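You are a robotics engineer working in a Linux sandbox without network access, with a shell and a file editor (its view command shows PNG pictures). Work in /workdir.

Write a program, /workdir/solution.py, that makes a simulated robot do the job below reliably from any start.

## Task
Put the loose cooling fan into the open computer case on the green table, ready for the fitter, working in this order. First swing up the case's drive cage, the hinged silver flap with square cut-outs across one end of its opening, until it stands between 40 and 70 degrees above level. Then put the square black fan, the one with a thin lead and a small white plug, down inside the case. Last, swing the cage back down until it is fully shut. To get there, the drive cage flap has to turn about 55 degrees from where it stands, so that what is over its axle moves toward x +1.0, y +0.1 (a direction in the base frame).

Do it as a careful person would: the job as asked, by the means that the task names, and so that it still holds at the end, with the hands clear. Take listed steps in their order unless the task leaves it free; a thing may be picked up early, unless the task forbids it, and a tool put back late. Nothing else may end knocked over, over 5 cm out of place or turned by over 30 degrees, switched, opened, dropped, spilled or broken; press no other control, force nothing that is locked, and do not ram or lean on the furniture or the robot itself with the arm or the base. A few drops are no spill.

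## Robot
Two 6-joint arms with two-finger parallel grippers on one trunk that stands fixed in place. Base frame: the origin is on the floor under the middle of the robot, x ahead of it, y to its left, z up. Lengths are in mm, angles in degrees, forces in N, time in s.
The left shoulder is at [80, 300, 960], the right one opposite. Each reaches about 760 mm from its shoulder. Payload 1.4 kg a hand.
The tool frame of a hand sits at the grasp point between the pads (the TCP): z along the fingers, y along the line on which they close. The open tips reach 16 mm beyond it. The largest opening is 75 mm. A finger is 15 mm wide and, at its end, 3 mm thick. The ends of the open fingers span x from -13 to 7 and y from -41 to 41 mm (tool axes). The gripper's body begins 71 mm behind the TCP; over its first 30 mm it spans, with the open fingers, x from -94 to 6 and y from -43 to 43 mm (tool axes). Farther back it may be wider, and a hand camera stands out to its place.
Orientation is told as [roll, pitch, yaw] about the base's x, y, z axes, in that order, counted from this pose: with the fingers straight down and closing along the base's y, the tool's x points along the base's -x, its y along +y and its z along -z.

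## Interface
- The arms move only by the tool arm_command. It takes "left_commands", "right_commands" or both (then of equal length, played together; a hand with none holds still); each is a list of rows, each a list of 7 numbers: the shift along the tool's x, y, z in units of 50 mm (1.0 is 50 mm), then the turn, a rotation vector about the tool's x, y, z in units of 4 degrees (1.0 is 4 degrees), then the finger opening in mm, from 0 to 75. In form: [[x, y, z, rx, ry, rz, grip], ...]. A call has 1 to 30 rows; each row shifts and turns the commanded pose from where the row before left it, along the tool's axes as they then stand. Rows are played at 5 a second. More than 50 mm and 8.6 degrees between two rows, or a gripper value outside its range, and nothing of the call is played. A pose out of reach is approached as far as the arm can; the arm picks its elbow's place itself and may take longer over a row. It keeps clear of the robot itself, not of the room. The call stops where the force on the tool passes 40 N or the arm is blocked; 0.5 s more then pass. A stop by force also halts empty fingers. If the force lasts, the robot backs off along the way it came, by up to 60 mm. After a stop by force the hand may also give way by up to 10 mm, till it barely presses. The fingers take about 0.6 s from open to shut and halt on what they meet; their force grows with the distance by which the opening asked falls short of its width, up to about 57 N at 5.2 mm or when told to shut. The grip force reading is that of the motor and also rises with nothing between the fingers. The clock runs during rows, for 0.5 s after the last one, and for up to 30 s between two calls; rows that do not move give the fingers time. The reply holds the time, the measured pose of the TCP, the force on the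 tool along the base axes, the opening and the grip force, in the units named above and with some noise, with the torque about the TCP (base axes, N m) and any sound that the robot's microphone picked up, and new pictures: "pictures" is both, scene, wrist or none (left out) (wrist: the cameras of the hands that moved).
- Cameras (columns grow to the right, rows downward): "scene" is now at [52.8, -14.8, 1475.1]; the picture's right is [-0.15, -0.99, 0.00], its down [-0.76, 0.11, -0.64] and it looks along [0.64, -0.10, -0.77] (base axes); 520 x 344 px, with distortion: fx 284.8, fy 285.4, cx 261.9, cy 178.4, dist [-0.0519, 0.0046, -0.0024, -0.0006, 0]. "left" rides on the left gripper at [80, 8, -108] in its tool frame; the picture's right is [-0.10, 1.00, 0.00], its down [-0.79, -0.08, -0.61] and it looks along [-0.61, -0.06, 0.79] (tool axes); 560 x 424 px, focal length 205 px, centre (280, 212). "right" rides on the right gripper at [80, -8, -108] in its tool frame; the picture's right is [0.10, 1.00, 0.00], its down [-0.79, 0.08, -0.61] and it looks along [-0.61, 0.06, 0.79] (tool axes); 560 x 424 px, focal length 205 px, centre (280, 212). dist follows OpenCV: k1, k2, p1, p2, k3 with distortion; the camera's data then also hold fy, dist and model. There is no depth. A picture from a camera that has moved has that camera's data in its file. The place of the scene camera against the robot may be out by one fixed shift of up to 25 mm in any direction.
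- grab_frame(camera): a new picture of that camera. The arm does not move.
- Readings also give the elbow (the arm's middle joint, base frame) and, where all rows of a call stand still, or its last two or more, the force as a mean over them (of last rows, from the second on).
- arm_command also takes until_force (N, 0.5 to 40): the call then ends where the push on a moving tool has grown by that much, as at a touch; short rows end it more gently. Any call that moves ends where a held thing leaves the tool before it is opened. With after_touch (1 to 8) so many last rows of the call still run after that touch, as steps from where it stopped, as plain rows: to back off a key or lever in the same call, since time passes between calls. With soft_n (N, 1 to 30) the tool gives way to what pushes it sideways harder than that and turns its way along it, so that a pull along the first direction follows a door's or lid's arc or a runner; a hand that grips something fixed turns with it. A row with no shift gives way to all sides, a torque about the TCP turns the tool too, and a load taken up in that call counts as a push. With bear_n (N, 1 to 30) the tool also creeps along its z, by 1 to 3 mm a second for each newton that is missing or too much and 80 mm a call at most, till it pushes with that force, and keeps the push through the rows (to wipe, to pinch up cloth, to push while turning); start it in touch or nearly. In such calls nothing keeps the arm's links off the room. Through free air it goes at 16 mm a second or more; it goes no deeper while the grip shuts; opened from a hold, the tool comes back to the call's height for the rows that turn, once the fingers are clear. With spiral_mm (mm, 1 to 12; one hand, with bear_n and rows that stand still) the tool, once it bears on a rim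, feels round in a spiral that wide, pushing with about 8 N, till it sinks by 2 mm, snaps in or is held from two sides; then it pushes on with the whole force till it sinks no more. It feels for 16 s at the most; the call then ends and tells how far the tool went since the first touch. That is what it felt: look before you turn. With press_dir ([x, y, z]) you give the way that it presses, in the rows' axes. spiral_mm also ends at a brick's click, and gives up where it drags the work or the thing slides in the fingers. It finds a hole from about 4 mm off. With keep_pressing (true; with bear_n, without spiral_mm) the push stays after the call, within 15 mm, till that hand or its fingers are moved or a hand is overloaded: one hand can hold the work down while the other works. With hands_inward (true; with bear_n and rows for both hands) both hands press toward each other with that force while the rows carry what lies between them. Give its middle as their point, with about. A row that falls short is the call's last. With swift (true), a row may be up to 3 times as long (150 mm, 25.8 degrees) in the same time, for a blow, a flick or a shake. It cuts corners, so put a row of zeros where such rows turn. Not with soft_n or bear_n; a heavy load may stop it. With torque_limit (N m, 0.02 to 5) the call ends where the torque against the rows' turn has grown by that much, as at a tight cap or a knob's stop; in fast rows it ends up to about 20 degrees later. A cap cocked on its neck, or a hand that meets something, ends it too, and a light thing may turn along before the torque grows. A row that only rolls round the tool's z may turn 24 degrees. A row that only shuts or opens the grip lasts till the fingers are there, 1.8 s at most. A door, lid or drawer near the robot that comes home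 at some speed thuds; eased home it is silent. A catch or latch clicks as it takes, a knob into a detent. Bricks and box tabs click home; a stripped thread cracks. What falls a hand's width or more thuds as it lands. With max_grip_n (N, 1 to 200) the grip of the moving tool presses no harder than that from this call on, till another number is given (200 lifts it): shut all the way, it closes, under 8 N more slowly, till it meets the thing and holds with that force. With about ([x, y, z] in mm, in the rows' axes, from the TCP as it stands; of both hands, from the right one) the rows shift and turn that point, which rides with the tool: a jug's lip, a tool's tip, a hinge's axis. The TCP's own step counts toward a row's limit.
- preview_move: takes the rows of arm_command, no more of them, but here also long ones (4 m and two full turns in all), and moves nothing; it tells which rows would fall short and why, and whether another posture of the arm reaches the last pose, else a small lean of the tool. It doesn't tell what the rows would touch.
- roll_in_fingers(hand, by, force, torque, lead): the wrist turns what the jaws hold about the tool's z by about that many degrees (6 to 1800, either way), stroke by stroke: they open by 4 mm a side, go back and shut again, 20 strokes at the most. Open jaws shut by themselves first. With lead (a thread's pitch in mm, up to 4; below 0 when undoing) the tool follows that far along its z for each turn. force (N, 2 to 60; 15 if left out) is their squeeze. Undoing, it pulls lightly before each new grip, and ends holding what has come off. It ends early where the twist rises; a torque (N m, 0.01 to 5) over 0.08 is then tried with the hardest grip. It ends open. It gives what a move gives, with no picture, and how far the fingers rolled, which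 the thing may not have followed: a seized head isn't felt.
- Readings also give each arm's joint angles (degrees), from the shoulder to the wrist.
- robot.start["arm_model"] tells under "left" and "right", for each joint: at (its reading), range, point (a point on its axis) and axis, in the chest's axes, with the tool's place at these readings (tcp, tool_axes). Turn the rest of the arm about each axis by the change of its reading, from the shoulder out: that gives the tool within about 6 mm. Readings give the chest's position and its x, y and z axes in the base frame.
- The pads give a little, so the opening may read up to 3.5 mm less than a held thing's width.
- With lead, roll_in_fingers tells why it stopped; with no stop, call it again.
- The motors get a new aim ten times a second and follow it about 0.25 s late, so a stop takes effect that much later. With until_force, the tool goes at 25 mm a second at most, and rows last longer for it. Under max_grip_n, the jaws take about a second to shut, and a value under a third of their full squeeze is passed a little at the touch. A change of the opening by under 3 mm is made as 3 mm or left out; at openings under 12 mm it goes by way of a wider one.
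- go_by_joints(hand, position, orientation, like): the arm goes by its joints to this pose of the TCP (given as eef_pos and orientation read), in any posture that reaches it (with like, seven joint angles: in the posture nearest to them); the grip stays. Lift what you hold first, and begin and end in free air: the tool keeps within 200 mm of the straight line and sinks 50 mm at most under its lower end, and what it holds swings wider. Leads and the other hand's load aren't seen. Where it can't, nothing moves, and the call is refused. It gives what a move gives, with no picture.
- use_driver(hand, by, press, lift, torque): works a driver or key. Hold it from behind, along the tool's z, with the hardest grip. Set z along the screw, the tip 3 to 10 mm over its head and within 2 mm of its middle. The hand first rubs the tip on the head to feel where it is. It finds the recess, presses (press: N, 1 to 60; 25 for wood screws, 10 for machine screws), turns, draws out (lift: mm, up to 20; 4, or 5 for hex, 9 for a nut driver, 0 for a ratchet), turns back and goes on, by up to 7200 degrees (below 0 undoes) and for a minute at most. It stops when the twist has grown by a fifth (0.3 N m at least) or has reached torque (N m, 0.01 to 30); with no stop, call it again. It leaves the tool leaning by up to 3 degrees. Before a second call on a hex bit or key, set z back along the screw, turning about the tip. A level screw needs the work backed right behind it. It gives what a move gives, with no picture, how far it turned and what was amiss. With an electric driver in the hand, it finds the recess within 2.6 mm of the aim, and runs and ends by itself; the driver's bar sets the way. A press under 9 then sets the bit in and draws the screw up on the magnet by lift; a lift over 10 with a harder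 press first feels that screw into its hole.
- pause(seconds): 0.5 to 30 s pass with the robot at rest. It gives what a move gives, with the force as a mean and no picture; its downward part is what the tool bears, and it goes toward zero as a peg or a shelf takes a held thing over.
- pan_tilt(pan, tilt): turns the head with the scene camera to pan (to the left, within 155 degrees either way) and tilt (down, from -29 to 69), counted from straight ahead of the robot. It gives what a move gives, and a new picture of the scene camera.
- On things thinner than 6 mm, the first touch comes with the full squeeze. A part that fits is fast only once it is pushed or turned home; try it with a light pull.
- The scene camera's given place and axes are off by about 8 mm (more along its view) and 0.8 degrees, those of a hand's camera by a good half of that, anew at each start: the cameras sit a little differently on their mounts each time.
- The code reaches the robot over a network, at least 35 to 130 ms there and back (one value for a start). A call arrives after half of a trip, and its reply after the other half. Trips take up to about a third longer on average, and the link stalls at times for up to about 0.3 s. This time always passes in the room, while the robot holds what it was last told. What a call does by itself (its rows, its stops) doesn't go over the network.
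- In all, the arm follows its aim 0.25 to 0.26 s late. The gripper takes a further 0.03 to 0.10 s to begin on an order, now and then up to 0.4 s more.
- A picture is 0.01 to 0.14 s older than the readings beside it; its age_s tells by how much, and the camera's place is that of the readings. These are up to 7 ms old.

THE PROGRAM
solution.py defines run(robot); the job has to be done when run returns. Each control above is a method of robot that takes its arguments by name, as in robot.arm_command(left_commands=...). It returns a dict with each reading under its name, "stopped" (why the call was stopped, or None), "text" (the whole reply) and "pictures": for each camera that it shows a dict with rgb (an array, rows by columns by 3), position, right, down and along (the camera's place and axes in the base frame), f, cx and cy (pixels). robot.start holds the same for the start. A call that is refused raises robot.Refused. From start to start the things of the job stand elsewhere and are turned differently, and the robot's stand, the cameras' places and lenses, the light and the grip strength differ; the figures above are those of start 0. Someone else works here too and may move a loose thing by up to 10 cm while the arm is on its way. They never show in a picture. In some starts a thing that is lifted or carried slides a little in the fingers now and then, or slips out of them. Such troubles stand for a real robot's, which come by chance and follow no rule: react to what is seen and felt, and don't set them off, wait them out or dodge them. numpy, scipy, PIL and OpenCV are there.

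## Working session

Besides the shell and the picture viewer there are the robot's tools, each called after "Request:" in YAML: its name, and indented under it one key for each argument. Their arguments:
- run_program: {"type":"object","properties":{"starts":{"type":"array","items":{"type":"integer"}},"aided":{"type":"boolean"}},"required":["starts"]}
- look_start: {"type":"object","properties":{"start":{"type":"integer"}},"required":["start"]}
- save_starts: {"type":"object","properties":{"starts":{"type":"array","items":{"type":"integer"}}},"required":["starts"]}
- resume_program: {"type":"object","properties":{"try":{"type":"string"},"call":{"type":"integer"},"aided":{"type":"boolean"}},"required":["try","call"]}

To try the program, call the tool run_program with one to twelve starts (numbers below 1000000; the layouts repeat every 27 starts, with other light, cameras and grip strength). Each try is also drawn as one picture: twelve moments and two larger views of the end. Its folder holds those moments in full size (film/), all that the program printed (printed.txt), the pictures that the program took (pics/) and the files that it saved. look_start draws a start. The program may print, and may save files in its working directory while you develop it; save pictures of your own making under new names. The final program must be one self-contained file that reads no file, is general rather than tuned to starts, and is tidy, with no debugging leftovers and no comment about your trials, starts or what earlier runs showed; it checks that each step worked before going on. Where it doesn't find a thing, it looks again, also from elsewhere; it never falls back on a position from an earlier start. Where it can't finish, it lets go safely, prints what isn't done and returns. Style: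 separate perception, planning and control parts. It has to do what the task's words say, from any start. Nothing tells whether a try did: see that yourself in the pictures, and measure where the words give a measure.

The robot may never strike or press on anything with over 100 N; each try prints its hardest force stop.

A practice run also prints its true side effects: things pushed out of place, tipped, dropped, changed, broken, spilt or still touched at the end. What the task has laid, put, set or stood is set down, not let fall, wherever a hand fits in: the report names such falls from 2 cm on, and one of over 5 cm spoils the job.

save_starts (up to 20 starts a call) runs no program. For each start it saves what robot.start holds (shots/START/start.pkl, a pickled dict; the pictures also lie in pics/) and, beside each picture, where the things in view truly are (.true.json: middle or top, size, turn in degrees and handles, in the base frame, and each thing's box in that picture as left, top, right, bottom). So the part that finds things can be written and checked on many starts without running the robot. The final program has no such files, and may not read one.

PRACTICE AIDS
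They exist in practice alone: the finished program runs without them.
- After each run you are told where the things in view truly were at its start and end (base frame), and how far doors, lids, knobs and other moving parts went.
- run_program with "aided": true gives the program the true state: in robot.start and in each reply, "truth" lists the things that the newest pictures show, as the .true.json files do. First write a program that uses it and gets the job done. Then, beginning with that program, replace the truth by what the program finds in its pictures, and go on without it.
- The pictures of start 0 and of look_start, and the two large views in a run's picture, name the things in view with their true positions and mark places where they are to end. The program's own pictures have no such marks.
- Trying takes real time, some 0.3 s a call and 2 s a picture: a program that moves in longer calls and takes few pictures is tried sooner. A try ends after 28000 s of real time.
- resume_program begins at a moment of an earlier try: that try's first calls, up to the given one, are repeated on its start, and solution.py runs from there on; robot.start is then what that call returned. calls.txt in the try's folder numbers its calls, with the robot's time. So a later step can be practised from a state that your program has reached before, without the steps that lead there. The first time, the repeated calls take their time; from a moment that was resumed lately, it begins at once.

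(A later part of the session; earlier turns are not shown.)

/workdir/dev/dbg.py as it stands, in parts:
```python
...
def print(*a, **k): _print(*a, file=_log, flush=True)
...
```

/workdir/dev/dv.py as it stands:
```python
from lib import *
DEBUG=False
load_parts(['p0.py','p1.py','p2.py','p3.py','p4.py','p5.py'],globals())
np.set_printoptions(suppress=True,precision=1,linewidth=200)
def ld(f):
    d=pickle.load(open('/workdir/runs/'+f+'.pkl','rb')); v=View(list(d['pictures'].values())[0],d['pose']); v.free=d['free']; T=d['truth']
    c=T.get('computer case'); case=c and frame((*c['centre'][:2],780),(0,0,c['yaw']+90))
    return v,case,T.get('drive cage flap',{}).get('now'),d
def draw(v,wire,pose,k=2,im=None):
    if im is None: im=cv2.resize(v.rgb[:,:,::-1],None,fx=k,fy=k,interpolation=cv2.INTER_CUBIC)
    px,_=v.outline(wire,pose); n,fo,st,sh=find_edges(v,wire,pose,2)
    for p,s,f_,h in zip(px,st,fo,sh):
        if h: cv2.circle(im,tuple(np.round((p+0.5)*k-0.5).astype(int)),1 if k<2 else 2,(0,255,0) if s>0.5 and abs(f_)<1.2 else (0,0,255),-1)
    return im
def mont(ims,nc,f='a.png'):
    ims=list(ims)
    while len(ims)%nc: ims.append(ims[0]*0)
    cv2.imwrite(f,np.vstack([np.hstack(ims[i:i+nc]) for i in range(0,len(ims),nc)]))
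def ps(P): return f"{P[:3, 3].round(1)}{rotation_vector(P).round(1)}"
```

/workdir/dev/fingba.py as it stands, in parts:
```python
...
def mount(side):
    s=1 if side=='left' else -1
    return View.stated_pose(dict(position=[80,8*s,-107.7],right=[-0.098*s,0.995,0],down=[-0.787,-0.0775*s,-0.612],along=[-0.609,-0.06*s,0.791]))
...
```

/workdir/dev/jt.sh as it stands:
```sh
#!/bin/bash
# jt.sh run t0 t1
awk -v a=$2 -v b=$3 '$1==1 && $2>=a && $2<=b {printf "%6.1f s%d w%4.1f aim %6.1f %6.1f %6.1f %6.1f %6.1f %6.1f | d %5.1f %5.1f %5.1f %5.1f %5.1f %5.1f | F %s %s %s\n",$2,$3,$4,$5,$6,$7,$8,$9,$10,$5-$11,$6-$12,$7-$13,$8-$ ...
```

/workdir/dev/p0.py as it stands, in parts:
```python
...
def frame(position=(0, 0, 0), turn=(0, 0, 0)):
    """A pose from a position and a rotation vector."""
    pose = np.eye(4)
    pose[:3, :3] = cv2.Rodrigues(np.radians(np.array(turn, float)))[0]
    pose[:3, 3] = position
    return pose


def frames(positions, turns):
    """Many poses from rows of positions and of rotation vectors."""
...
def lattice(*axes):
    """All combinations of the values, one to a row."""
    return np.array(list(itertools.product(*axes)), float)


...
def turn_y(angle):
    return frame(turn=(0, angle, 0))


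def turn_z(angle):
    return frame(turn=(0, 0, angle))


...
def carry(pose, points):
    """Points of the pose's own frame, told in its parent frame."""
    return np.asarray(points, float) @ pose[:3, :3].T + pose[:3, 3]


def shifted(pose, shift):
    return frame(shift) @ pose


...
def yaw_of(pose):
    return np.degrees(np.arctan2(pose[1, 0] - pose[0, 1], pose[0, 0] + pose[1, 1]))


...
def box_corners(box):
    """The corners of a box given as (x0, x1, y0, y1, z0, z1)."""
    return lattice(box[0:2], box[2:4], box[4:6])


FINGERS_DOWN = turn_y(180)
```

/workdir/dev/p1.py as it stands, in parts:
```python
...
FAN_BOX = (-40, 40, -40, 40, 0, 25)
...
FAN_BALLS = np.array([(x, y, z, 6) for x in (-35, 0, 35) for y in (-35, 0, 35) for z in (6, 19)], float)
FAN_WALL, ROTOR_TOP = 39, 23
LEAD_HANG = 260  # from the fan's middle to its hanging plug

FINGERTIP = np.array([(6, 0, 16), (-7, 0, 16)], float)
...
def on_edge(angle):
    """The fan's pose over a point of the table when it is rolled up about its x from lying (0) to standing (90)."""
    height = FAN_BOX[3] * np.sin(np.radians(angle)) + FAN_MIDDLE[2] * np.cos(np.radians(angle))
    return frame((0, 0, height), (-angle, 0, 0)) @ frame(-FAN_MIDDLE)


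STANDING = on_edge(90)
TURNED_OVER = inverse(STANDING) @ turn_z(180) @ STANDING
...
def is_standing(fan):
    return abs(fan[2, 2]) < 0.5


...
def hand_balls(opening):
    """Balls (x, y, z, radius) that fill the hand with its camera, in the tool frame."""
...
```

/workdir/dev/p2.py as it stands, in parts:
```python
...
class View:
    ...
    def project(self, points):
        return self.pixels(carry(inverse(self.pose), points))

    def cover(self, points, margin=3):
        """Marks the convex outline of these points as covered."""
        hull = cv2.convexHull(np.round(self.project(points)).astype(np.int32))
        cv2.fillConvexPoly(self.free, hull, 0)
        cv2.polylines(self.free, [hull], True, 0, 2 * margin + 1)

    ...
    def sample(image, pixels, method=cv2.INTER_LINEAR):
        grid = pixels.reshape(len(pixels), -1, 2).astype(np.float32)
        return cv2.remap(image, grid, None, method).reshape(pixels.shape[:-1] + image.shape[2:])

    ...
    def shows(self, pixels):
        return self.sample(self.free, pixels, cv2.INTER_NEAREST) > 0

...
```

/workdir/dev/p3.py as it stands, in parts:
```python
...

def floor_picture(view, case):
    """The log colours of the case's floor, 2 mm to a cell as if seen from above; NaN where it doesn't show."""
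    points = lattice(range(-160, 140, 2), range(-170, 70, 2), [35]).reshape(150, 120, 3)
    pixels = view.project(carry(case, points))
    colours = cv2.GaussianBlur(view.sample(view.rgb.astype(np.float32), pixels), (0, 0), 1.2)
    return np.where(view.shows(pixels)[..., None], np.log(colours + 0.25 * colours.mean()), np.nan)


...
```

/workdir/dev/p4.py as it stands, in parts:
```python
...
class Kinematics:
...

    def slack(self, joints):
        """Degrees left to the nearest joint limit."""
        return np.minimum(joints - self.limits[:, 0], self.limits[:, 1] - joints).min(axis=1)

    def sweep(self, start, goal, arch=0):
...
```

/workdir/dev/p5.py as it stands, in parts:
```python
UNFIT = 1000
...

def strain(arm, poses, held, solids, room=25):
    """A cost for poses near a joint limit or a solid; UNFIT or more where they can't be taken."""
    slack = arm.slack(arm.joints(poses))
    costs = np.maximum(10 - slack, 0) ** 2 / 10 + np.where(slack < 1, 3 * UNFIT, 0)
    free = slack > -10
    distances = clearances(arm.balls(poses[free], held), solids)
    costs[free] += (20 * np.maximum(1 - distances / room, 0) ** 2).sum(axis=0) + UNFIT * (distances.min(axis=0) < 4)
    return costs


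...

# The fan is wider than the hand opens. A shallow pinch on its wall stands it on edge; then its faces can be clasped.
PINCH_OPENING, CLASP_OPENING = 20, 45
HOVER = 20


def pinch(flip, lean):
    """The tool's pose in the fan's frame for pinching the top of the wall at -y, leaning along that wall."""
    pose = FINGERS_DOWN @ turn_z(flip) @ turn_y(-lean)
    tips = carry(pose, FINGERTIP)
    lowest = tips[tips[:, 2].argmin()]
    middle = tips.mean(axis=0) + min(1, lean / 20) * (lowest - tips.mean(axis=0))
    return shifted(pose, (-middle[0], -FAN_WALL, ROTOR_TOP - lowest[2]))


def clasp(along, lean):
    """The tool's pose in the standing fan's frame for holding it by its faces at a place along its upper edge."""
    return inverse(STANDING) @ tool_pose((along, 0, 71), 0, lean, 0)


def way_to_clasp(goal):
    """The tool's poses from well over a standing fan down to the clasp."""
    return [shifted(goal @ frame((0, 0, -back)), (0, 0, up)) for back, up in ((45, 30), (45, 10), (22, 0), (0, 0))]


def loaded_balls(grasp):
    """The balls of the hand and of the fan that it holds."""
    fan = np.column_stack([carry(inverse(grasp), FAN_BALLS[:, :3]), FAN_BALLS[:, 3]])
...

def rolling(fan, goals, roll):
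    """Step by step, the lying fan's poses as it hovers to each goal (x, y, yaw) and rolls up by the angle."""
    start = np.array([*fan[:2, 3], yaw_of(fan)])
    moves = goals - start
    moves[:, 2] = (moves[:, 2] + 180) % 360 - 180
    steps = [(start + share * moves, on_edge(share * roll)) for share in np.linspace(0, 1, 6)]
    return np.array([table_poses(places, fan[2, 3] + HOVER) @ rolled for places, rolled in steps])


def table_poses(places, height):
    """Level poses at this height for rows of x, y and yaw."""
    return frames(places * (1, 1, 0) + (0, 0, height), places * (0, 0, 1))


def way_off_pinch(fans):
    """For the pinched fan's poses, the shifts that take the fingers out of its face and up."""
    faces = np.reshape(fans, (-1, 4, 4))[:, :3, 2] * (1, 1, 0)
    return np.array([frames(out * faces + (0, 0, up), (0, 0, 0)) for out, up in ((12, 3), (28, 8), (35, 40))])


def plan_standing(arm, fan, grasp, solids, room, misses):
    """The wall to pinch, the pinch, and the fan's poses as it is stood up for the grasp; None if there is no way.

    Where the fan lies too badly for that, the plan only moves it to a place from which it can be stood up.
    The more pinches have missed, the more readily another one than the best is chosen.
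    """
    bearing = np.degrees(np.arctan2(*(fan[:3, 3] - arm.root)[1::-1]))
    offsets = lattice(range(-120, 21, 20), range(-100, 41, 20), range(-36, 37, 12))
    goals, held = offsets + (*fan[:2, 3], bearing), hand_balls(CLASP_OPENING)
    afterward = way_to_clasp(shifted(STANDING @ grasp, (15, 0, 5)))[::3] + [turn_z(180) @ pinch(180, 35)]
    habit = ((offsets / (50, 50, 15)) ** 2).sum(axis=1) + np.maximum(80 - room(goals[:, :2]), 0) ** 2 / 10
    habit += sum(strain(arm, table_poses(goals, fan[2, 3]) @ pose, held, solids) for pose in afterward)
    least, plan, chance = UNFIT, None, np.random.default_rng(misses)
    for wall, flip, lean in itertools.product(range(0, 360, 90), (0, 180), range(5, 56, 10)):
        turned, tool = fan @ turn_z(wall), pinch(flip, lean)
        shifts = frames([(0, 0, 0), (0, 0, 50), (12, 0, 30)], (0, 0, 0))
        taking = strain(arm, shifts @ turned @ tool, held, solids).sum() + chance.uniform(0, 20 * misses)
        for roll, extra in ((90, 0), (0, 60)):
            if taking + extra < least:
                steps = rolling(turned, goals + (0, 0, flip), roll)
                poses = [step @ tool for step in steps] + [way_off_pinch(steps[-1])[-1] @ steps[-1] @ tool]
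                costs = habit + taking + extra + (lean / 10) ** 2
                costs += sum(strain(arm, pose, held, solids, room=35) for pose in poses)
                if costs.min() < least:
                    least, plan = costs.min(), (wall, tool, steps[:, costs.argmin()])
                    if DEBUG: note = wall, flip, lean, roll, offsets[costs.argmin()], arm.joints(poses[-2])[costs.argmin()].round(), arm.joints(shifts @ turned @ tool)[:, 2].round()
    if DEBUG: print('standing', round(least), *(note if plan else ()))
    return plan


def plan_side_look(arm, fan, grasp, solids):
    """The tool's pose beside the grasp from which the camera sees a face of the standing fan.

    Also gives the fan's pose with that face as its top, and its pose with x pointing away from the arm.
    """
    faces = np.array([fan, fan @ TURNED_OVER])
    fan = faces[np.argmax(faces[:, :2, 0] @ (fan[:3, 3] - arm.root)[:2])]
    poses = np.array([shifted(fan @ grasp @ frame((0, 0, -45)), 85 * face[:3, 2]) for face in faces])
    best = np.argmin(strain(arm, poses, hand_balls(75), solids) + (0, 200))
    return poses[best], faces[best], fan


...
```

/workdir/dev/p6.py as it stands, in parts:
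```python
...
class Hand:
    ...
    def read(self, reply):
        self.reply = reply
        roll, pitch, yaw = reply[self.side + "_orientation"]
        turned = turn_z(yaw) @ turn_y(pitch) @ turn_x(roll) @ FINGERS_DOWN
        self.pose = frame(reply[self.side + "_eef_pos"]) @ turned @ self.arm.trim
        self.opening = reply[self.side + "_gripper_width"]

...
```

Request:
resume_program:
  try: "037_start24"
  call: 79
  aided: true

```text
start 24: the program ran to its end; ended at 404 s after 165 calls; force stops 0; side effects: none; picture: runs/039_start24/film.png
truly, at the start (base frame, mm): drive cage flap middle [770.0, 144.0, 932.0], turned to -0.0 degrees (shut 0.0, open 95.0); case fan middle [630.0, -125.0, 792.0], turned 68.0 degrees; computer case middle [681.0, 169.0, 860.0], turned -93.0 degrees; power supply fan rotor middle [521.0, 299.0, 883.0], turned to 0.0 degrees (shut 0.0, open 360.0); fan plug middle [620.0, -254.0, 782.0], turned 180.0 degrees; card slot cover middle [503.0, 68.0, 841.0], turned -93.0 degrees; processor fan rotor middle [609.0, 152.0, 844.0], turned to -0.0 degrees (shut 0.0, open 360.0); fan rotor middle [630.0, -125.0, 794.0], turned to -0.0 degrees (shut 0.0, open 360.0); fan lead middle [677.0, -204.0, 782.0]; low-profile memory module middle [682.0, 149.0, 805.0], turned -93.0 degrees; kitchen scale middle [680.0, 470.0, 789.0], turned -90.0 degrees; dust brush middle [827.0, -360.0, 786.0], turned -180.0 degrees
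truly, at the end (base frame, mm): drive cage flap middle [792.0, 143.0, 984.0], turned to 55.5 degrees (shut 0.0, open 95.0); case fan middle [598.0, -202.0, 794.0], turned 1.0 degrees; computer case middle [681.0, 169.0, 860.0], turned -93.0 degrees; fan rotor middle [598.0, -202.0, 792.0], turned to 9.8 degrees (shut 0.0, open 360.0); fan plug middle [619.0, -257.0, 784.0], turned -133.0 degrees; fan lead middle [612.0, -181.0, 791.0]; pass stamp middle [830.0, -180.0, 815.0], turned -100.0 degrees; dust brush middle [827.0, -360.0, 786.0], turned -180.0 degrees; card slot cover middle [503.0, 68.0, 841.0], turned -93.0 degrees; power supply fan rotor middle [521.0, 299.0, 883.0], turned to 0.0 degrees (shut 0.0, open 360.0); top grey drawer cabinet drawer middle [678.0, -380.0, 537.0], slid to 0.0 (shut 0.0, open 315.0); graphics card middle [842.0, -492.0, 787.0], turned -180.0 degrees; top blue drawer cabinet drawer middle [678.0, -40.0, 537.0], slid to 0.0 (shut 0.0, open 315.0); processor fan rotor middle [609.0, 152.0, 844.0], turned to 0.0 degrees (shut 0.0, open 360.0); low-profile memory module middle [682.0, 149.0, 805.0], turned -93.0 degrees; kitchen scale tare button middle [594.0, 415.0, 799.0], slid to -0.0 (shut 0.0, open 2.0)
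truly, parts that move: drive cage flap turns from 0 (shut) to 95 (open) degrees: -0 at the start, -0 to 55.5 on the way, 55.5 at the end; power supply fan rotor turns from 0 (shut) to 360 (open) degrees: 0 at the start, 0 to 0 on the way, 0 at the end; processor fan rotor turns from 0 (shut) to 360 (open) degrees: -0 at the start, -0 to -0 on the way, 0 at the end; fan rotor turns from 0 (shut) to 360 (open) degrees: -0 at the start, -11.2 to 10.4 on the way, 9.8 at the end; top blue drawer cabinet drawer slides from 0 (shut) to 315 (open) mm: 0 at the start, 0 to 0 on the way, 0 at the end; top grey drawer cabinet drawer slides from 0 (shut) to 315 (open) mm: 0 at the start, 0 to 0 on the way, 0 at the end; kitchen scale tare button slides from 0 (shut) to 2 (open) mm: -0 at the start, -0 to -0 on the way, -0 at the end
```

```bash
cd /workdir/runs; grep "case\|pressed\|shut\| up\|calib" 039_start24/log.txt | cut -c1-170
```

```text
calib right 0.94 [1.5 2.5 0.3]
case 0 25 0
 pressed 4 w 20.0 tip [  1.3 -39.7  21.9] seen [  1.1 -37.9  25. ] 0.8 true [597.0, -210.0, 793.0] y2.0 t179 z[ 0. 27.] p 0.1
 shut 5 w 0.0 tip [  5.1 -37.6  22.2] seen [  3.6 -36.5  24.9] 0.76 true [598.0, -208.0, 794.0] y2.0 t179 z[ 0. 28.] p 41.8
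 up 6 w 0.0 tip [  2.6 -37.5  29.2] seen [  1.  -36.9  29.5] 0.77 true [598.0, -208.0, 794.0] y2.0 t179 z[ 0. 28.] p 41.4
case -14 25 0
 pressed 10 w 19.7 tip [-12.6 -38.4  22.2] seen [-12.1 -37.3  25.1] 0.81 true [598.0, -208.0, 794.0] y2.0 t179 z[ 0. 27.] p 0.1
 shut 11 w 0.0 tip [-10.1 -37.4  22.5] seen [ -9.9 -37.5  25.4] 0.76 true [600.0, -207.0, 794.0] y1.0 t178 z[ 0. 27.] p 41.1
 up 12 w 0.0 tip [-15.1 -38.5  25.6] seen [-15.7 -38.2  25.8] 0.77 true [600.0, -207.0, 794.0] y1.0 t179 z[ 0. 28.] p 41.2
case 10 25 0
 pressed 16 w 20.0 tip [ 12.5 -38.3  22.8] seen [ 14.1 -37.4  25.1] 0.79 true [599.0, -203.0, 794.0] y0.0 t179 z[ 0. 27.] p 0.1
 shut 17 w 1.4 tip [ 12.1 -38.5  21.4] seen [ 13.4 -38.9  23.9] 0.78 true [599.0, -201.0, 794.0] y1.0 t179 z[ 0. 27.] p 53.8
 up 18 w 1.4 tip [  8.7 -39.6  27.5] seen [ 13.  -39.   24.7] 0.8 true [595.0, -202.0, 795.0] y0.0 t176 z[ 0. 30.] p 54.5
case -6 25 0
 pressed 22 w 19.7 tip [ -4.5 -38.9  22.2] seen [ -3.1 -38.4  25.2] 0.8 true [597.0, -202.0, 793.0] y3.0 t179 z[ 0. 27.] p 0.0
 shut 23 w 0.0 tip [ -3.2 -37.7  22.1] seen [ -2.4 -36.6  25.3] 0.77 true [598.0, -202.0, 794.0] y3.0 t178 z[ 0. 27.] p 41.5
 up 24 w 0.0 tip [ -5.6 -38.6  29.6] seen [ -5.9 -37.1  29.9] 0.78 true [598.0, -202.0, 794.0] y3.0 t179 z[ 0. 28.] p 41.9
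case -6 25 4
 pressed 28 w 19.7 tip [ -3.7 -34.8  22.8] seen [ -2.5 -33.9  25.3] 0.8 true [598.0, -201.0, 793.0] y2.0 t179 z[ 0. 27.] p 0.0
 shut 29 w 0.0 tip [ -1.8 -32.3  23.2] seen [ -0.5 -28.7  25.2] 0.78 true [598.0, -203.0, 794.0] y3.0 t179 z[ 0. 27.] p 42.3
 up 30 w 0.0 tip [ -3.9 -33.3  32. ] seen [ -3.7 -29.5  31.9] 0.78 true [598.0, -203.0, 794.0] y2.0 t179 z[ 0. 28.] p 41.7
case -6 25 -4
 pressed 34 w 19.7 tip [ -2.6 -43.5  17.9] seen [ -1.  -42.3  19.7] 0.79 true [598.0, -203.0, 794.0] y2.0 t179 z[ 0. 27.] p 0.0
 shut 35 w 1.4 tip [ -2.6 -42.9  17.7] seen [ -1.  -38.9  19.6] 0.77 true [598.0, -205.0, 794.0] y2.0 t179 z[ 0. 28.] p 53.8
 up 36 w 1.4 tip [ -7.9 -43.8  22.7] seen [ -1.1 -39.1  19.8] 0.76 true [592.0, -206.0, 797.0] y3.0 t179 z[ 4. 31.] p 54.5
case -6 35 0
 pressed 40 w 19.7 tip [ -1.1 -38.   22.9] seen [ -1.3 -37.5  25.3] 0.79 true [598.0, -203.0, 793.0] y3.0 t179 z[ 0. 27.] p 0.0
 shut 41 w 0.0 tip [ -0.5 -36.3  23. ] seen [  0.  -36.5  25.3] 0.76 true [598.0, -202.0, 794.0] y1.0 t179 z[ 0. 27.] p 41.6
 up 42 w 0.0 tip [ -4.2 -37.2  26.4] seen [ -4.5 -37.2  25.8] 0.76 true [598.0, -202.0, 794.0] y1.0 t179 z[ 0. 28.] p 41.8
```

```bash
cd /workdir/dev; mkdir -p old4; cp p*.py old4/; python3 - <<'E'
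s=open('p3.py').read()
s=s.replace('''def floor_picture(view, case):''','''def shows_label(view, fan):
    """Whether the lying fan has its white label up."""
    hub, corners = (view.sample(view.tone, view.project(carry(fan, lattice((-r, r), (-r, r), [25])))) for r in (7, 30))
    if DEBUG: print('     label', (np.median(hub) - np.median(corners)).round(2))
    return np.median(hub) - np.median(corners) > 0.45


def lead_chances(view, fan, label_up):
    """For each wall of the lying fan, told by the turn that brings it to -y, how likely the lead leaves it."""
    x, _, z = carry(TURNED_OVER if label_up else np.eye(4), LEAD_ROOT)
    strip = lattice(x + np.arange(-9, 9.1, 1), np.arange(-43, -52, -1), [z]).reshape(19, 9, 3)
    view.cover(carry(fan, box_corners(FAN_BOX)), 1)
    chances = {}
    for wall in range(0, 360, 90):
        pixels = view.project(carry(fan @ turn_z(wall), strip))
        tone = view.sample(view.tone, pixels)[:, view.shows(pixels).all(axis=0)][:, :2]
        dips = (np.minimum(tone[:-8], tone[8:]) - tone[4:-4]).max(axis=0)
        chances[wall] = float(dips.mean() > 0.1) if len(dips) else None
        if DEBUG: print('     lead', wall, dips.round(2))
    hidden = 0.1 if 1 in chances.values() else 0.5
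    return {wall: hidden if chance is None else chance for wall, chance in chances.items()}


def floor_picture(view, case):''')
open('p3.py','w').write(s)
s=open('p1.py').read()
s=s.replace("LEAD_HANG = 260","LEAD_ROOT = (-34, -40, 2)\nLEAD_HANG = 260")
open('p1.py','w').write(s)
E
cat > e43.py <<'E'
from dv import *
import dv,sys,glob,os,re,builtins
print(carry(TURNED_OVER,LEAD_ROOT))
for r in sorted(glob.glob('/workdir/runs/0[23][0-9]_*')):
    if not os.path.exists(r+'/log.txt'): continue
    L=open(r+'/log.txt').read().split('\n')
    for i,l in enumerate(L):
        m=re.match(r'  fan fit (\d+) ([\d.]+) \d+ \[([^\]]*)\]\[([^\]]*)\]$',l)
        if not m or float(m[2])<0.58: continue
        f=os.path.basename(r)+'/v%02d'%int(m[1]); v,case,fl,d=ld(f); t=d['truth'].get('case fan')
        P=frame([float(x) for x in m[3].split()],[float(x) for x in m[4].split()])
        if not t or is_standing(P) or 10<t['tilt']<170: continue
        out=[]; dv.DEBUG=True; dv.print=lambda *a: out.append(a[-1])
        up=shows_label(v,P); ch=lead_chances(v,P,up); dv.DEBUG=False
        w=round((t['yaw']-yaw_of(P))/90)*90%360
        k=[(w+a)%360 for a in (0,90,180,270)]
        print(f,'t',t['tilt'],'label',out[0],[ch[a] for a in k],*[f"{out[1+a//90].mean():.2f}" if len(out[1+a//90]) else '-' for a in k])
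E
python3 e43.py 2>&1 | cut -c1-120 | tail -75
```

```text
023_start59/v06 t 0 label 0.31 [1.0, 0.1, 0.1, 0.0] 0.44 - - -0.05
023_start59/v10 t 0 label 0.25 [1.0, 0.1, 0.1, 0.0] 0.40 - - -0.04
023_start59/v18 t 0 label 0.28 [1.0, 0.1, 0.1, 0.0] 0.38 - - -0.04
023_start59/v22 t 3 label 0.3 [1.0, 0.1, 0.1, 0.0] 0.45 - - -0.02
023_start61/v03 t 0 label 0.13 [1.0, 0.0, 0.1, 0.0] 0.73 -0.01 - -0.00
023_start61/v06 t 0 label 0.18 [1.0, 0.0, 0.1, 0.1] 0.77 -0.01 - -
023_start61/v09 t 0 label 0.15 [1.0, 0.0, 0.1, 0.1] 0.84 -0.01 - -
023_start61/v17 t 0 label 0.15 [1.0, 0.0, 0.1, 0.1] 0.81 0.01 - -
023_start61/v22 t 0 label 0.15 [1.0, 0.0, 0.1, 0.0] 0.76 -0.02 - 0.00
024_start55/v03 t 0 label 0.02 [1.0, 0.1, 0.1, 0.0] 0.41 - - -0.01
024_start55/v06 t 0 label -0.19 [0.5, 0.5, 0.5, 0.5] - - - -
029_start55/v03 t 0 label 0.02 [1.0, 0.1, 0.1, 0.0] 0.45 - - -0.03
029_start59/v03 t 0 label 0.0 [1.0, 0.1, 0.1, 0.0] 0.38 - - -0.02
030_start55/v03 t 0 label 0.05 [1.0, 0.1, 0.1, 0.0] 0.43 - - -0.01
030_start59/v03 t 0 label 0.01 [1.0, 0.1, 0.1, 0.0] 0.43 - - -0.02
030_start59/v10 t 0 label -0.01 [1.0, 0.0, 0.1, 0.1] 0.22 -0.00 - -
030_start59/v18 t 0 label 0.14 [1.0, 0.1, 0.1, 0.0] 0.41 - - -0.02
030_start59/v23 t 0 label 0.03 [1.0, 0.0, 0.1, 0.1] 0.28 -0.02 - -
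031_start0/v06 t 0 label 0.06 [0.5, 0.0, 0.0, 0.5] - -0.02 -0.03 -
031_start2/v06 t 0 label -0.05 [1.0, 0.0, 0.0, 0.1] 0.20 -0.01 0.00 -
031_start8/v06 t 0 label 0.06 [0.5, 0.0, 0.0, 0.0] - 0.01 0.00 -0.00
031_start8/v11 t 2 label -0.0 [0.5, 0.0, 0.0, 0.0] - 0.01 -0.01 -0.02
032_start17/v06 t 2 label -0.08 [0.1, 0.1, 0.0, 1.0] - - -0.04 0.11
032_start18/v06 t 0 label 0.28 [1.0, 0.1, 0.1, 0.0] 0.63 - - 0.00
032_start24/v06 t 0 label -0.09 [0.5, 0.5, 0.0, 0.0] - - -0.03 -0.00
032_start6/v06 t 2 label -0.02 [0.5, 0.5, 0.0, 0.0] - - -0.04 0.01
035_start12/v06 t 0 label 0.03 [1.0, 0.1, 0.1, 0.0] 0.49 - - -0.02
035_start12/v11 t 0 label -0.05 [1.0, 0.1, 0.1, 0.0] 0.44 - - -0.02
035_start14/v06 t 0 label 0.02 [1.0, 0.1, 0.0, 0.0] 0.79 - 0.03 0.00
035_start14/v11 t 0 label -0.02 [1.0, 0.1, 0.0, 0.0] 0.71 - 0.01 -0.02
035_start19/v06 t 0 label 0.0 [0.5, 0.5, 0.0, 0.0] - - -0.02 0.01
035_start19/v11 t 0 label 0.03 [0.5, 0.5, 0.0, 0.0] - - -0.01 -0.02
035_start19/v16 t 0 label 0.32 [1.0, 0.1, 0.1, 0.0] 0.67 - - -0.00
035_start2/v06 t 0 label -0.04 [1.0, 0.0, 0.0, 0.1] 0.22 -0.04 -0.00 -
035_start24/v06 t 0 label -0.1 [0.5, 0.5, 0.0, 0.0] - - -0.02 -0.00
035_start24/v14 t 179 label 0.69 [0.0, 0.0, 1.0, 0.1] 0.00 0.00 0.63 -
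035_start24/v21 t 179 label 0.68 [0.0, 0.0, 1.0, 0.0] -0.01 0.00 0.59 0.02
035_start7/v06 t 0 label 0.1 [1.0, 0.0, 0.1, 0.0] 0.38 -0.00 - -0.01
035_start7/v11 t 2 label -0.03 [1.0, 0.0, 0.1, 0.0] 0.34 -0.02 - -0.01
037_start12/v06 t 0 label 0.01 [1.0, 0.1, 0.1, 0.0] 0.51 - - -0.03
037_start12/v11 t 0 label -0.01 [1.0, 0.1, 0.1, 0.0] 0.48 - - -0.02
037_start12/v16 t 0 label -0.05 [1.0, 0.1, 0.1, 0.0] 0.41 - - -0.02
037_start14/v06 t 0 label 0.02 [1.0, 0.1, 0.0, 0.0] 0.82 - 0.01 0.01
037_start14/v11 t 0 label -0.01 [1.0, 0.1, 0.0, 0.0] 0.55 - 0.00 0.00
037_start14/v17 t 176 label 0.76 [0.0, 0.0, 1.0, 0.0] 0.00 0.01 0.91 0.00
037_start14/v28 t 180 label 1.06 [0.5, 0.0, 0.0, 0.0] - 0.00 0.01 0.06
037_start14/v33 t 180 label 1.12 [1.0, 0.0, 1.0, 1.0] 0.35 0.00 0.19 0.30
037_start14/v38 t 180 label 1.09 [0.0, 0.0, 1.0, 0.1] 0.03 0.00 0.77 -
037_start14/v43 t 180 label 1.11 [0.0, 0.0, 1.0, 0.1] 0.07 0.00 0.81 -
037_start14/v48 t 180 label 1.0 [0.0, 0.0, 1.0, 1.0] 0.09 0.00 0.19 0.67
037_start14/v53 t 180 label 1.15 [0.0, 0.0, 1.0, 0.1] 0.04 0.03 0.72 -
037_start14/v58 t 180 label 1.18 [1.0, 0.0, 1.0, 0.1] 0.11 0.00 0.68 -
037_start14/v63 t 180 label 1.15 [1.0, 0.0, 0.0, 1.0] 0.37 0.01 0.04 0.50
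037_start15/v06 t 0 label 0.0 [0.5, 0.0, 0.0, 0.5] - -0.01 0.01 -
037_start19/v06 t 0 label 0.04 [0.5, 0.5, 0.0, 0.0] - - -0.01 -0.00
037_start23/v06 t 0 label 0.19 [1.0, 0.0, 0.1, 0.1] 0.27 0.00 - -
037_start24/v06 t 0 label -0.1 [0.5, 0.5, 0.0, 0.0] - - -0.03 -0.02
037_start24/v12 t 178 label 0.71 [0.0, 0.0, 1.0, 0.0] 0.00 0.00 0.38 0.01
037_start24/v17 t 179 label 0.72 [0.0, 0.0, 1.0, 0.0] -0.00 0.01 0.76 0.02
037_start24/v22 t 179 label 0.7 [0.0, 0.0, 1.0, 0.1] 0.00 0.00 0.41 -
037_start24/v27 t 176 label 0.93 [0.0, 0.0, 1.0, 0.1] -0.00 -0.02 0.46 -
037_start24/v32 t 180 label 0.93 [0.0, 0.0, 1.0, 0.0] -0.01 -0.02 0.65 -0.05
037_start24/v37 t 180 label 0.77 [0.0, 0.0, 1.0, 0.1] 0.00 0.00 0.72 -
037_start24/v43 t 170 label 0.7 [0.0, 0.0, 0.5, 0.0] 0.00 -0.00 - -0.09
037_start24/v48 t 171 label 0.71 [0.0, 0.0, 0.5, 0.0] 0.00 0.00 - -0.01
037_start24/v53 t 171 label 0.73 [0.0, 0.0, 0.5, 0.0] 0.00 0.01 - -0.02
037_start24/v58 t 171 label 0.69 [0.0, 0.0, 0.5, 0.0] 0.00 0.01 - 0.00
037_start24/v63 t 172 label 0.75 [0.0, 0.0, 0.5, 0.0] -0.01 0.00 - 0.00
039_start24/v01 t 178 label 0.74 [0.0, 0.0, 1.0, 0.0] 0.01 0.00 0.76 0.01
039_start24/v07 t 179 label 0.75 [0.0, 0.0, 1.0, 0.0] 0.00 0.00 0.79 -0.01
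039_start24/v13 t 179 label 0.71 [0.0, 0.0, 1.0, 0.0] 0.00 0.00 0.43 0.00
039_start24/v19 t 179 label 0.71 [0.0, 0.0, 1.0, 0.0] 0.00 0.01 0.47 0.04
039_start24/v25 t 179 label 0.72 [0.0, 0.0, 1.0, 0.0] 0.00 0.00 0.43 -0.02
039_start24/v31 t 179 label 0.73 [0.0, 0.0, 1.0, 0.0] 0.00 0.01 0.51 -0.01
039_start24/v37 t 179 label 0.7 [0.0, 0.0, 1.0, 0.0] -0.00 0.00 0.46 0.00
```

```bash
cd /workdir/dev; python3 e43.py 2>&1 | awk '$3<10{print $5}' | sort -n | tail -3 | tr '\n' ' '; cd ../runs; for r in 035_start12 035_start19 037_start12 037_start19 037_start15 037_start23; do echo == $r; grep -h "standing\|pinched\|roll\|sunk\|STOP" $r/log.txt | cut -c1-135; done
```

```text
0.31 0.31 0.32 == 035_start12
standing 23 90 180 35 90 [-60.   0. -15.]
pinched 1.3 [8.5 1.8 0.4] [ -9.4  -1.2 -18.9]
STOPPED right None [4.8, 1.7, -2.7]
   roll 118.6 [ 35.3  60.4 -29.1] 1.3 true [670.0, -183.0, 823.0] y-58.0 t8 z[25. 62.]
   roll 118.6 8 [ 35.3  60.4 -21.1] [0. 0. 0.] 1.3 true [670.0, -183.0, 823.0] y-58.0 t8 z[25. 62.]
STOPPED right None [-4.1, -0.3, 0.3]
standing 21 90 180 35 90 [-40.   0.   0.]
pinched 1.3 [9.2 1.1 0.4] [ -9.3  -0.3 -13.4]
   roll 175.9 [-1.  -0.6  7.9] 1.1 true [586.0, -187.0, 822.0] y-62.0 t85 z[ 0. 84.]
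   roll 177.2 8 [ 1.9 -0.5  3. ] [-1.   1.1 -5.8] 1.3 true [600.0, -190.0, 823.0] y-40.0 t85 z[ 0. 87.]
   roll 178.3 13 [ 2.8 -0.9  7.6] [ -3.9   1.9 -13.4] 1.3 true [601.0, -190.0, 823.0] y-45.0 t85 z[ 0. 86.]
== 035_start19
standing 15 90 180 35 90 [-20.   0.   0.]
pinched 1.1 [ 8.6  3.7 -0.7] [-11.5  -4.4 -19.7]
STOPPED right stopped in row 9 (right hand): the held thing left the tool; the commanded pose is now the measured one [0.0, 0.1, -0.6]
   roll 104.0 [-7.5 44.8 -1.5] 0.0 true [587.0, -151.0, 792.0] y50.0 t0 z[ 0. 25.]
   roll 104.0 8 [-7.5 44.8  6.5] [0. 0. 0.] 0.0 true [587.0, -151.0, 792.0] y50.0 t0 z[ 0. 25.]
STOPPED right None [2.0, 1.4, -0.3]
STOPPED right None [3.2, 2.1, -2.5]
standing 18 90 180 35 90 [  0. -20.   0.]
pinched 1.3 [ 9.9  3.9 -1.1] [-17.5  -4.3 -33.4]
STOPPED right stopped in row 17 (right hand): the held thing left the tool; the commanded pose is now the measured one [4.3, -0.3, -2.9
   roll 160.5 [-10.1  39.8  20.4] 0.0 true [585.0, -99.0, 792.0] y38.0 t0 z[ 0. 25.]
   roll 160.5 8 [-10.1  39.8  28.4] [0. 0. 0.] 0.0 true [585.0, -99.0, 792.0] y38.0 t0 z[ 0. 25.]
STOPPED right None [-5.2, 0.1, 1.5]
STOPPED right None [1.1, 1.0, -0.4]
standing 64 270 0 45 90 [  20. -100.   15.]
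pinched 1.1 [ 7.6  3.9 -0.7] [ -8.4   1.5 -18.5]
   roll 213.4 [-3.9 -5.7 -0.6] 1.1 true [591.0, -204.0, 839.0] y33.0 t89 z[ 16. 101.]
   roll 214.4 8 [ 0.9 -0.7  1.5] [2.9 6.3 4.1] 1.1 true [597.0, -200.0, 833.0] y33.0 t90 z[10. 96.]
   roll 215.3 13 [ 0.1  0.8 -0.5] [2.9 5.5 4.6] 1.1 true [596.0, -199.0, 826.0] y33.0 t90 z[ 3. 89.]
   roll 216.1 18 [0.6 0.8 3.4] [2.3 4.7 1.2] 1.1 true [597.0, -198.0, 826.0] y33.0 t90 z[ 2. 89.]
   roll 217.0 23 [0.8 0.8 8.1] [ 1.6  3.8 -7. ] 1.1 true [597.0, -198.0, 825.0] y34.0 t90 z[ 2. 88.]
== 037_start12
standing 24 90 180 35 90 [-60.   0. -12.] [ -8.  65.  78. -53.  62.  90.] [37. 29. 22.]
pinched 1.3 [4.3 1.6 0.9] [ -9.6  -1.4 -14.8]
STOPPED right None [1.9, 0.0, -2.3]
   roll 113.3 [ 30.2  61.9 -36. ] 1.3 true [656.0, -183.0, 802.0] y-56.0 t6 z[ 4. 40.]
   sunk 116.2 18 [ 6.   0.7 14.4] [ -6.1  -2.  -12.8] 1.3 true [654.0, -185.0, 792.0] y-56.0 t0 z[ 0. 25.]
STOPPED right None [-1.5, -1.2, -1.1]
standing 28 90 180 35 90 [-20.   0. -12.] [ -8.  69.  68. -48.  62.  90.] [46. 40. 35.]
pinched 1.3 [5.8 0.3 1. ] [-13.5  -2.8 -22. ]
STOPPED right None [-2.4, -0.1, 0.7]
   roll 171.4 [-0.2 56.7 -5.4] 1.3 true [651.0, -187.0, 825.0] y-61.0 t16 z[21. 68.]
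   sunk 173.9 13 [4.3 0.  9.9] [2.1 0.8 7.6] 1.3 true [649.0, -189.0, 821.0] y-60.0 t13 z[19. 62.]
STOPPED right None [1.4, 1.2, -1.4]
standing 35 0 0 35 90 [ -20. -100.   12.] [ 21.  62.  86. -58. -53. -90.] [34. 26. 17.]
STOPPED right None [-5.4, -1.0, 2.6]
pinched 1.3 [ 0.7 -0.5 -1.2] [-2.3  0.6 -8.4]
   roll 236.2 [ 0.4 -1.8  6. ] 1.3 true [617.0, -283.0, 847.0] y-40.0 t89 z[ 26. 107.]
   sunk 241.4 28 [1.  1.3 6.6] [-0.7  1.  -7.1] 1.3 true [618.0, -280.0, 820.0] y-78.0 t90 z[ 0. 80.]
== 037_start19
standing 15 90 180 35 90 [  0.   0. -12.] [ -7.  64.  79. -53.  64.  90.] [66. 61. 58.]
pinched 1.3 [ 7.7  3.1 -0.8] [-11.4  -4.  -18. ]
   roll 105.9 [1.  0.7 7.3] 1.1 true [591.0, -168.0, 845.0] y6.0 t87 z[ 24. 106.]
   sunk 109.7 23 [ 1.7 -0.4  6.3] [ -1.5  -1.4 -13. ] 1.1 true [590.0, -166.0, 823.0] y5.0 t91 z[ 2. 85.]
== 037_start15
standing 32 90 180 45 90 [ 20. -20.   0.] [-18.  56. 101. -67.  74.  90.] [116. 112. 111.]
pinched 1.2 [7.  2.1 0.1] [-13.4  -4.2 -17.3]
   roll 107.5 [0.3 1.  5.7] 1.2 true [506.0, -238.0, 847.0] y70.0 t89 z[ 26. 108.] plug [520.0, -304.0, 783.0]
   sunk 111.3 23 [ 1.  -0.9  3.9] [-0.9 -0.5 -4.9] 1.2 true [507.0, -240.0, 822.0] y114.0 t88 z[ 1. 82.] plug [520.0, -304.0, 783.0]
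== 037_start23
standing 21 180 180 45 90 [-40.   0.   0.] [-21.  69.  65. -44.  65.  90.] [56. 51. 47.]
pinched 1.2 [6.  1.2 0.6] [-13.1  -1.8 -23.5]
   roll 105.9 [ 1.1  0.8 10. ] 1.2 true [644.0, -317.0, 845.0] y177.0 t90 z[ 24. 105.]
   sunk 109.8 23 [ 0.3 -0.6  8. ] [ -0.1  -2.  -11.5] 1.2 true [643.0, -318.0, 820.0] y177.0 t90 z[ 0. 80.]
```

```bash
cd /workdir/runs; grep -h -B1 "STOPPED right None" 037_start12/log.txt 037_start14/log.txt 037_start24/log.txt| grep TEXT | cut -c1-175 | head -12; ../dev/jt.sh 037_start12 104 119;  ../dev/jt.sh 037_start12 164 176
```

```text
  TEXT 112.4 right hand out of reach, approached as far as the arm can: row 5 (row 5: the arm is stretched; short by 5.0 mm and 4.0 degrees)
  TEXT 121.9 right hand out of reach, approached as far as the arm can: row 3 (row 3: the arm is stretched; short by 12.0 mm and 0.0 degrees)
  TEXT 170.5 right hand out of reach, approached as far as the arm can: row 8 (row 8: the arm is stretched; short by 3.0 mm and 2.0 degrees)
  TEXT 179.6 right hand out of reach, approached as far as the arm can: row 2 (row 2: the arm can't take that pose from this posture; short by 13.0 mm and 0.0 degrees)
  TEXT 217.7 right hand out of reach, approached as far as the arm can: row 1 (row 1: the arm is stretched; short by 6.0 mm and 0.0 degrees)
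  TEXT 159.9 right hand out of reach, approached as far as the arm can: row 2 (row 2: joint 4 at its end (1 is at the shoulder); short by 6.0 mm and 3.0 degrees)
  TEXT 420.6 right hand out of reach, approached as far as the arm can: row 5 (row 5: joint 4 at its end (1 is at the shoulder); short by 16.0 mm and 0.0 degrees)
  TEXT 561.8 right hand out of reach, approached as far as the arm can: row 5 (row 5: joint 4 at its end (1 is at the shoulder); short by 15.0 mm and 0.0 degrees)
  TEXT 678.8 right hand out of reach, approached as far as the arm can: row 6 (row 6: joint 4 at its end (1 is at the shoulder); short by 5.0 mm and 0.0 degrees)
 104.4 s0 w19.9 aim   11.9   73.5   14.2   63.2   12.4  -16.6 | d   0.2   1.0  -1.1   0.9  -0.3   0.1 | F 3.5 0.3 1.3
 105.3 s0 w19.9 aim   12.0   74.1   13.1   64.2   12.4  -16.6 | d   0.2   0.4  -0.7   0.6  -0.0   0.1 | F 7.2 0.8 1.0
 106.2 s0 w19.9 aim   11.9   73.3   14.5   63.1   12.7  -16.6 | d   0.2   0.1  -0.4   0.9   0.1   0.0 | F 6.3 1.9 -0.4
 107.6 s0 w19.9 aim   11.9   72.9   17.5   60.7   12.8  -16.8 | d   0.2   0.1   1.2  -0.0  -0.2   0.0 | F -1.5 -0.9 0.7
 108.9 s0 w19.9 aim   11.9   73.0   18.9   59.9   12.6  -16.7 | d   0.1   1.2   0.2   1.4  -0.4  -0.0 | F 6.2 0.9 2.1
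 110.8 s0 w 1.3 aim   11.9   73.0   18.9   59.9   12.6  -16.7 | d   0.1   1.0   0.4   1.3  -0.1   0.1 | F 0.4 -0.3 2.5
 112.4 s0 w 1.3 aim   -8.9   69.0   71.8  -54.4   64.6   94.3 | d -19.5  -8.3  67.4 -125.3  48.1 108.3 | F 1.9 0.0 -2.3
 114.5 s0 w 1.1 aim   10.6   75.6    9.5   67.4   16.4  -14.0 | d  -0.1   0.5  -1.4   1.1  -0.3   0.2 | F -2.8 -0.6 -1.9
 115.3 s0 w 1.1 aim   10.5   75.4   10.1   67.1   16.2  -13.9 | d  -0.1  -0.7   1.1  -0.5  -0.1   0.3 | F 8.8 1.8 0.0
 116.2 s0 w 1.3 aim   10.6   74.1   13.9   64.3   16.4  -13.8 | d  -0.1   1.8  -1.5   1.9  -0.0   0.2 | F 6.7 0.9 2.0
 117.1 s0 w 1.3 aim   10.6   72.2   15.4   62.5   16.4  -14.0 | d  -0.1  -0.4  -0.7  -0.3  -0.0   0.1 | F 4.1 1.3 -1.0
 119.0 s0 w20.4 aim   10.6   72.2   15.4   62.5   16.4  -14.0 | d  -0.0   0.0  -1.7   0.9  -0.0   0.1 | F 4.2 1.4 0.7
 164.9 s0 w19.9 aim   11.9   66.0   33.2   51.7   12.1  -15.3 | d  -0.1   1.3   0.1   0.9   0.1  -0.2 | F -8.8 -1.3 1.9
 166.2 s0 w19.9 aim   11.9   66.6   33.0   52.8   11.9  -15.3 | d  -0.0   1.7   0.4   1.5  -0.1  -0.2 | F -6.7 -1.8 2.2
 168.2 s0 w 1.3 aim   11.9   66.6   33.0   52.8   11.9  -15.3 | d  -0.0   1.7   0.6   1.6   0.2  -0.1 | F -4.3 -0.4 2.7
 170.5 s0 w 1.3 aim   -8.7   73.3   61.4  -47.7   64.3   93.9 | d -15.9  -2.3  57.5 -121.2  40.0 100.4 | F -2.4 -0.1 0.7
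 172.5 s0 w 1.3 aim    7.3   73.5   10.0   69.4   24.3   -6.5 | d  -0.0  -2.4   1.5  -1.9  -0.0   0.2 | F 10.4 1.5 -2.1
 173.9 s0 w 1.3 aim    7.4   69.9   13.5   66.0   24.3   -6.4 | d   0.0  -0.3  -0.9   0.3   0.0   0.2 | F -0.2 0.8 -1.7
 174.8 s0 w 1.3 aim    7.4   70.2   14.4   65.6   24.3   -6.6 | d   0.0   0.1  -0.3  -0.3   0.0   0.0 | F -3.3 0.1 -0.6
```

```bash
cd /workdir/dev; cat e26.py; python3 - <<'E'
import re
def sub(f,a,b,n=1):
    s=open(f).read(); assert s.count(a)>=1,(f,a); open(f,'w').write(s.replace(a,b))
sub('p3.py','> 0.45\n','> 0.5\n'); sub('p3.py','dips.mean() > 0.1)','dips.mean() > 0.15)')
sub('p4.py','''    def slack(self, joints):
        """Degrees left to the nearest joint limit."""
        return np.minimum(joints - self.limits[:, 0], self.limits[:, 1] - joints).min(axis=1)
''','''    def slacks(self, poses):
        """For each tool pose, the degrees that each joint has left to its nearer limit."""
        joints = self.joints(poses)
        return np.minimum(joints - self.limits[:, 0], self.limits[:, 1] - joints)
''')
sub('p5.py','''def strain(arm, poses, held, solids, room=25):
    """A cost for poses near a joint limit or a solid; UNFIT or more where they can't be taken."""
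    slack = arm.slack(arm.joints(poses))
    costs = np.maximum(10 - slack, 0) ** 2 / 10 + np.where(slack < 1, 3 * UNFIT, 0)
    free = slack > -10
''','''def strain(arm, poses, held, solids, room=25, ease=10):
    """A cost for poses with less room to a solid or less ease at a joint limit; UNFIT or more where they can't be."""
    slacks = arm.slacks(poses)
    costs = np.maximum(ease - slacks, 0).max(axis=1) ** 2 / 10 + np.where(slacks.min(axis=1) < 1, 3 * UNFIT, 0)
    free = slacks.min(axis=1) > -10
''')
s=open('p5.py').read()
a=s.index('# The fan is wider than the hand opens.'); b=s.index('def clasp(')
s=s[:a]+'''# The fan is wider than the hand opens. A shallow pinch on its wall stands it on edge; then its faces can be clasped.
CLASP_OPENING = 45
HOVER = 20


@dataclass
class Pinch:
    """A pinch on the top of the lying fan's wall at -y: the fingers come down about this y to this height."""
    opening: float
    middle: float
    height: float

    def pose(self, flip, lean):
        """The tool's pose in the fan's frame, leaning along the wall."""
        pose = FINGERS_DOWN @ turn_z(flip) @ turn_y(-lean)
        tips = carry(pose, FINGERTIP)
        lowest = tips[tips[:, 2].argmin()]
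        touch = tips.mean(axis=0) + min(1, lean / 20) * (lowest - tips.mean(axis=0))
        return shifted(pose, (-touch[0], self.middle, self.height - lowest[2]))


# The inner finger lands on the rotor or, on the label's side, in the narrow gap between the wall and the motor's mount.
ROTOR_PINCH, LABEL_PINCH = Pinch(opening=20, middle=-39, height=23), Pinch(opening=12, middle=-42, height=19.5)


'''+s[b:]
a=s.index('def rolling('); b=s.index('def table_poses(')
s=s[:a]+'''def rolling(fan, goals, roll):
    """Step by step, the lying fan's poses as it hovers to each goal (x, y, yaw) and rolls up by the angle."""
    start = np.array([*fan[:2, 3], yaw_of(fan)])
    moves = goals - start
    moves[:, 2] = (moves[:, 2] + 180) % 360 - 180
    steps = [(start + moves * (s * (2 - s), s * (2 - s), s), on_edge(s * roll)) for s in np.linspace(0, 1, 6)]
    return np.array([table_poses(places, fan[2, 3] + HOVER) @ rolled for places, rolled in steps])


'''+s[b:]
a=s.index('def plan_standing('); b=s.index('def plan_side_look(')
s=s[:a]+'''def plan_standing(arm, fan, pinch, leads, grasp, solids, room, misses):
    """The wall to pinch, the tool's pose for it, and the fan's poses as it is stood up; None if there is no way.

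    On the wall that its lead leaves the fan won't stand. Where it lies too badly, the plan only moves and turns it so
    that it can be stood up next time. The more tries have missed, the more readily another plan than the best is chosen.
    """
    def cost_at(poses):
        return strain(arm, poses, hand_balls(CLASP_OPENING), solids, room=35, ease=np.array([10, 10, 30, 20, 18, 10]))

    bearing = np.degrees(np.arctan2(*(fan[:3, 3] - arm.root)[1::-1]))
    offsets = lattice(range(-140, 41, 20), range(-100, 41, 20), range(-36, 37, 12))
    goals = offsets + (*fan[:2, 3], bearing)
    afterward = way_to_clasp(shifted(STANDING @ grasp, (15, 0, 5)))[::3] + [turn_z(180) @ pinch.pose(180, 35)]
    habit = ((offsets / (50, 50, 15)) ** 2).sum(axis=1) + np.maximum(80 - room(goals[:, :2]), 0) ** 2 / 10
    habit += sum(strain(arm, table_poses(goals, fan[2, 3]) @ pose, hand_balls(75), solids) for pose in afterward)
    least, plan, chance = UNFIT, None, np.random.default_rng(misses)
    for wall, flip, lean in itertools.product(range(0, 360, 90), (0, 180), range(5, 56, 10)):
        turned, tool = fan @ turn_z(wall), pinch.pose(flip, lean)
        taking = cost_at(frames([(0, 0, 0), (0, 0, 50), (12, 0, 30)], (0, 0, 0)) @ turned @ tool).mean()
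        for roll, spin in ((90, 0), (0, 0), (0, 90), (0, -90)):
            foot = (wall + 180 if roll else wall - flip - spin) % 360
            costs = habit + taking + (lean / 10) ** 2 + 60 * (roll == 0) + chance.uniform(0, 10 * misses)
            costs += 400 * leads[foot] ** 2 / (1 + misses / 4)
            good = costs < least
            if good.any():
                steps = rolling(turned, goals[good] + (0, 0, flip + spin), roll)
                last = steps[-1] @ tool
                poses = [*steps[1:] @ tool, shifted(last, (0, 0, -HOVER)), way_off_pinch(steps[-1])[-1] @ last]
                costs = costs[good] + np.max([cost_at(pose) for pose in poses], axis=0)
                if costs.min() < least:
                    least, plan = costs.min(), (wall, tool, steps[:, costs.argmin()])
                    if DEBUG: note = wall, flip, lean, 'roll', roll, spin, 'foot', foot, leads[foot], offsets[good][costs.argmin()], arm.joints(last)[costs.argmin()].round(), arm.joints((turned @ tool)[None])[:, 2].round()
    if DEBUG: print('standing', round(least), *(note if plan else ()))
    return plan


'''+s[b:]
open('p5.py','w').write(s)
sub('p1.py','FAN_WALL, ROTOR_TOP = 39, 23\n','')
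E
grep -n "slack" p*.py dbg.py
```

```text
from e14 import *
load_parts(['p3.py'],globals()); DEBUG=False
import e14
cache=pickle.load(open('holds.pkl','rb')) if os.path.exists('holds.pkl') else {}
for s in map(int,sys.argv[1:]) if sys.argv[1:] else range(27):
    C,F,K,T=layout(s); S=pickle.load(open(f'/workdir/shots/{s}/start.pkl','rb'))
    room=lambda p: np.where(carry(inverse(C),np.column_stack([p,p[:,0]*0]))[:,0]>min(-120,carry(inverse(C),F[:3,3])[0]-1),80,40)
    e14.DEBUG=False; t=time.time(); print(s,end=' ')
    if s not in cache: cache[s]=plan_holds(K,C,57)[0].grasp; pickle.dump(cache,open('holds.pkl','wb'))
    g=cache[s]; e14.DEBUG=True; t=time.time()
    for k in range(3):
        pl=plan_standing(K,F,g,case_solids(C,57)+[table_solid(F)],room,0)
        if pl is None or is_standing(pl[2][-1]): break
        F=shifted(pl[2][-1],(0,0,-HOVER)); print('    ',end='')
p4.py:74:    def slacks(self, poses):
p5.py:21:    slacks = arm.slacks(poses)
p5.py:22:    costs = np.maximum(ease - slacks, 0).max(axis=1) ** 2 / 10 + np.where(slacks.min(axis=1) < 1, 3 * UNFIT, 0)
p5.py:23:    free = slacks.min(axis=1) > -10
dbg.py:15:    assert h.arm.slack(h.arm.joints(goal[None]))[0] > 0, h.arm.joints(goal[None])
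```

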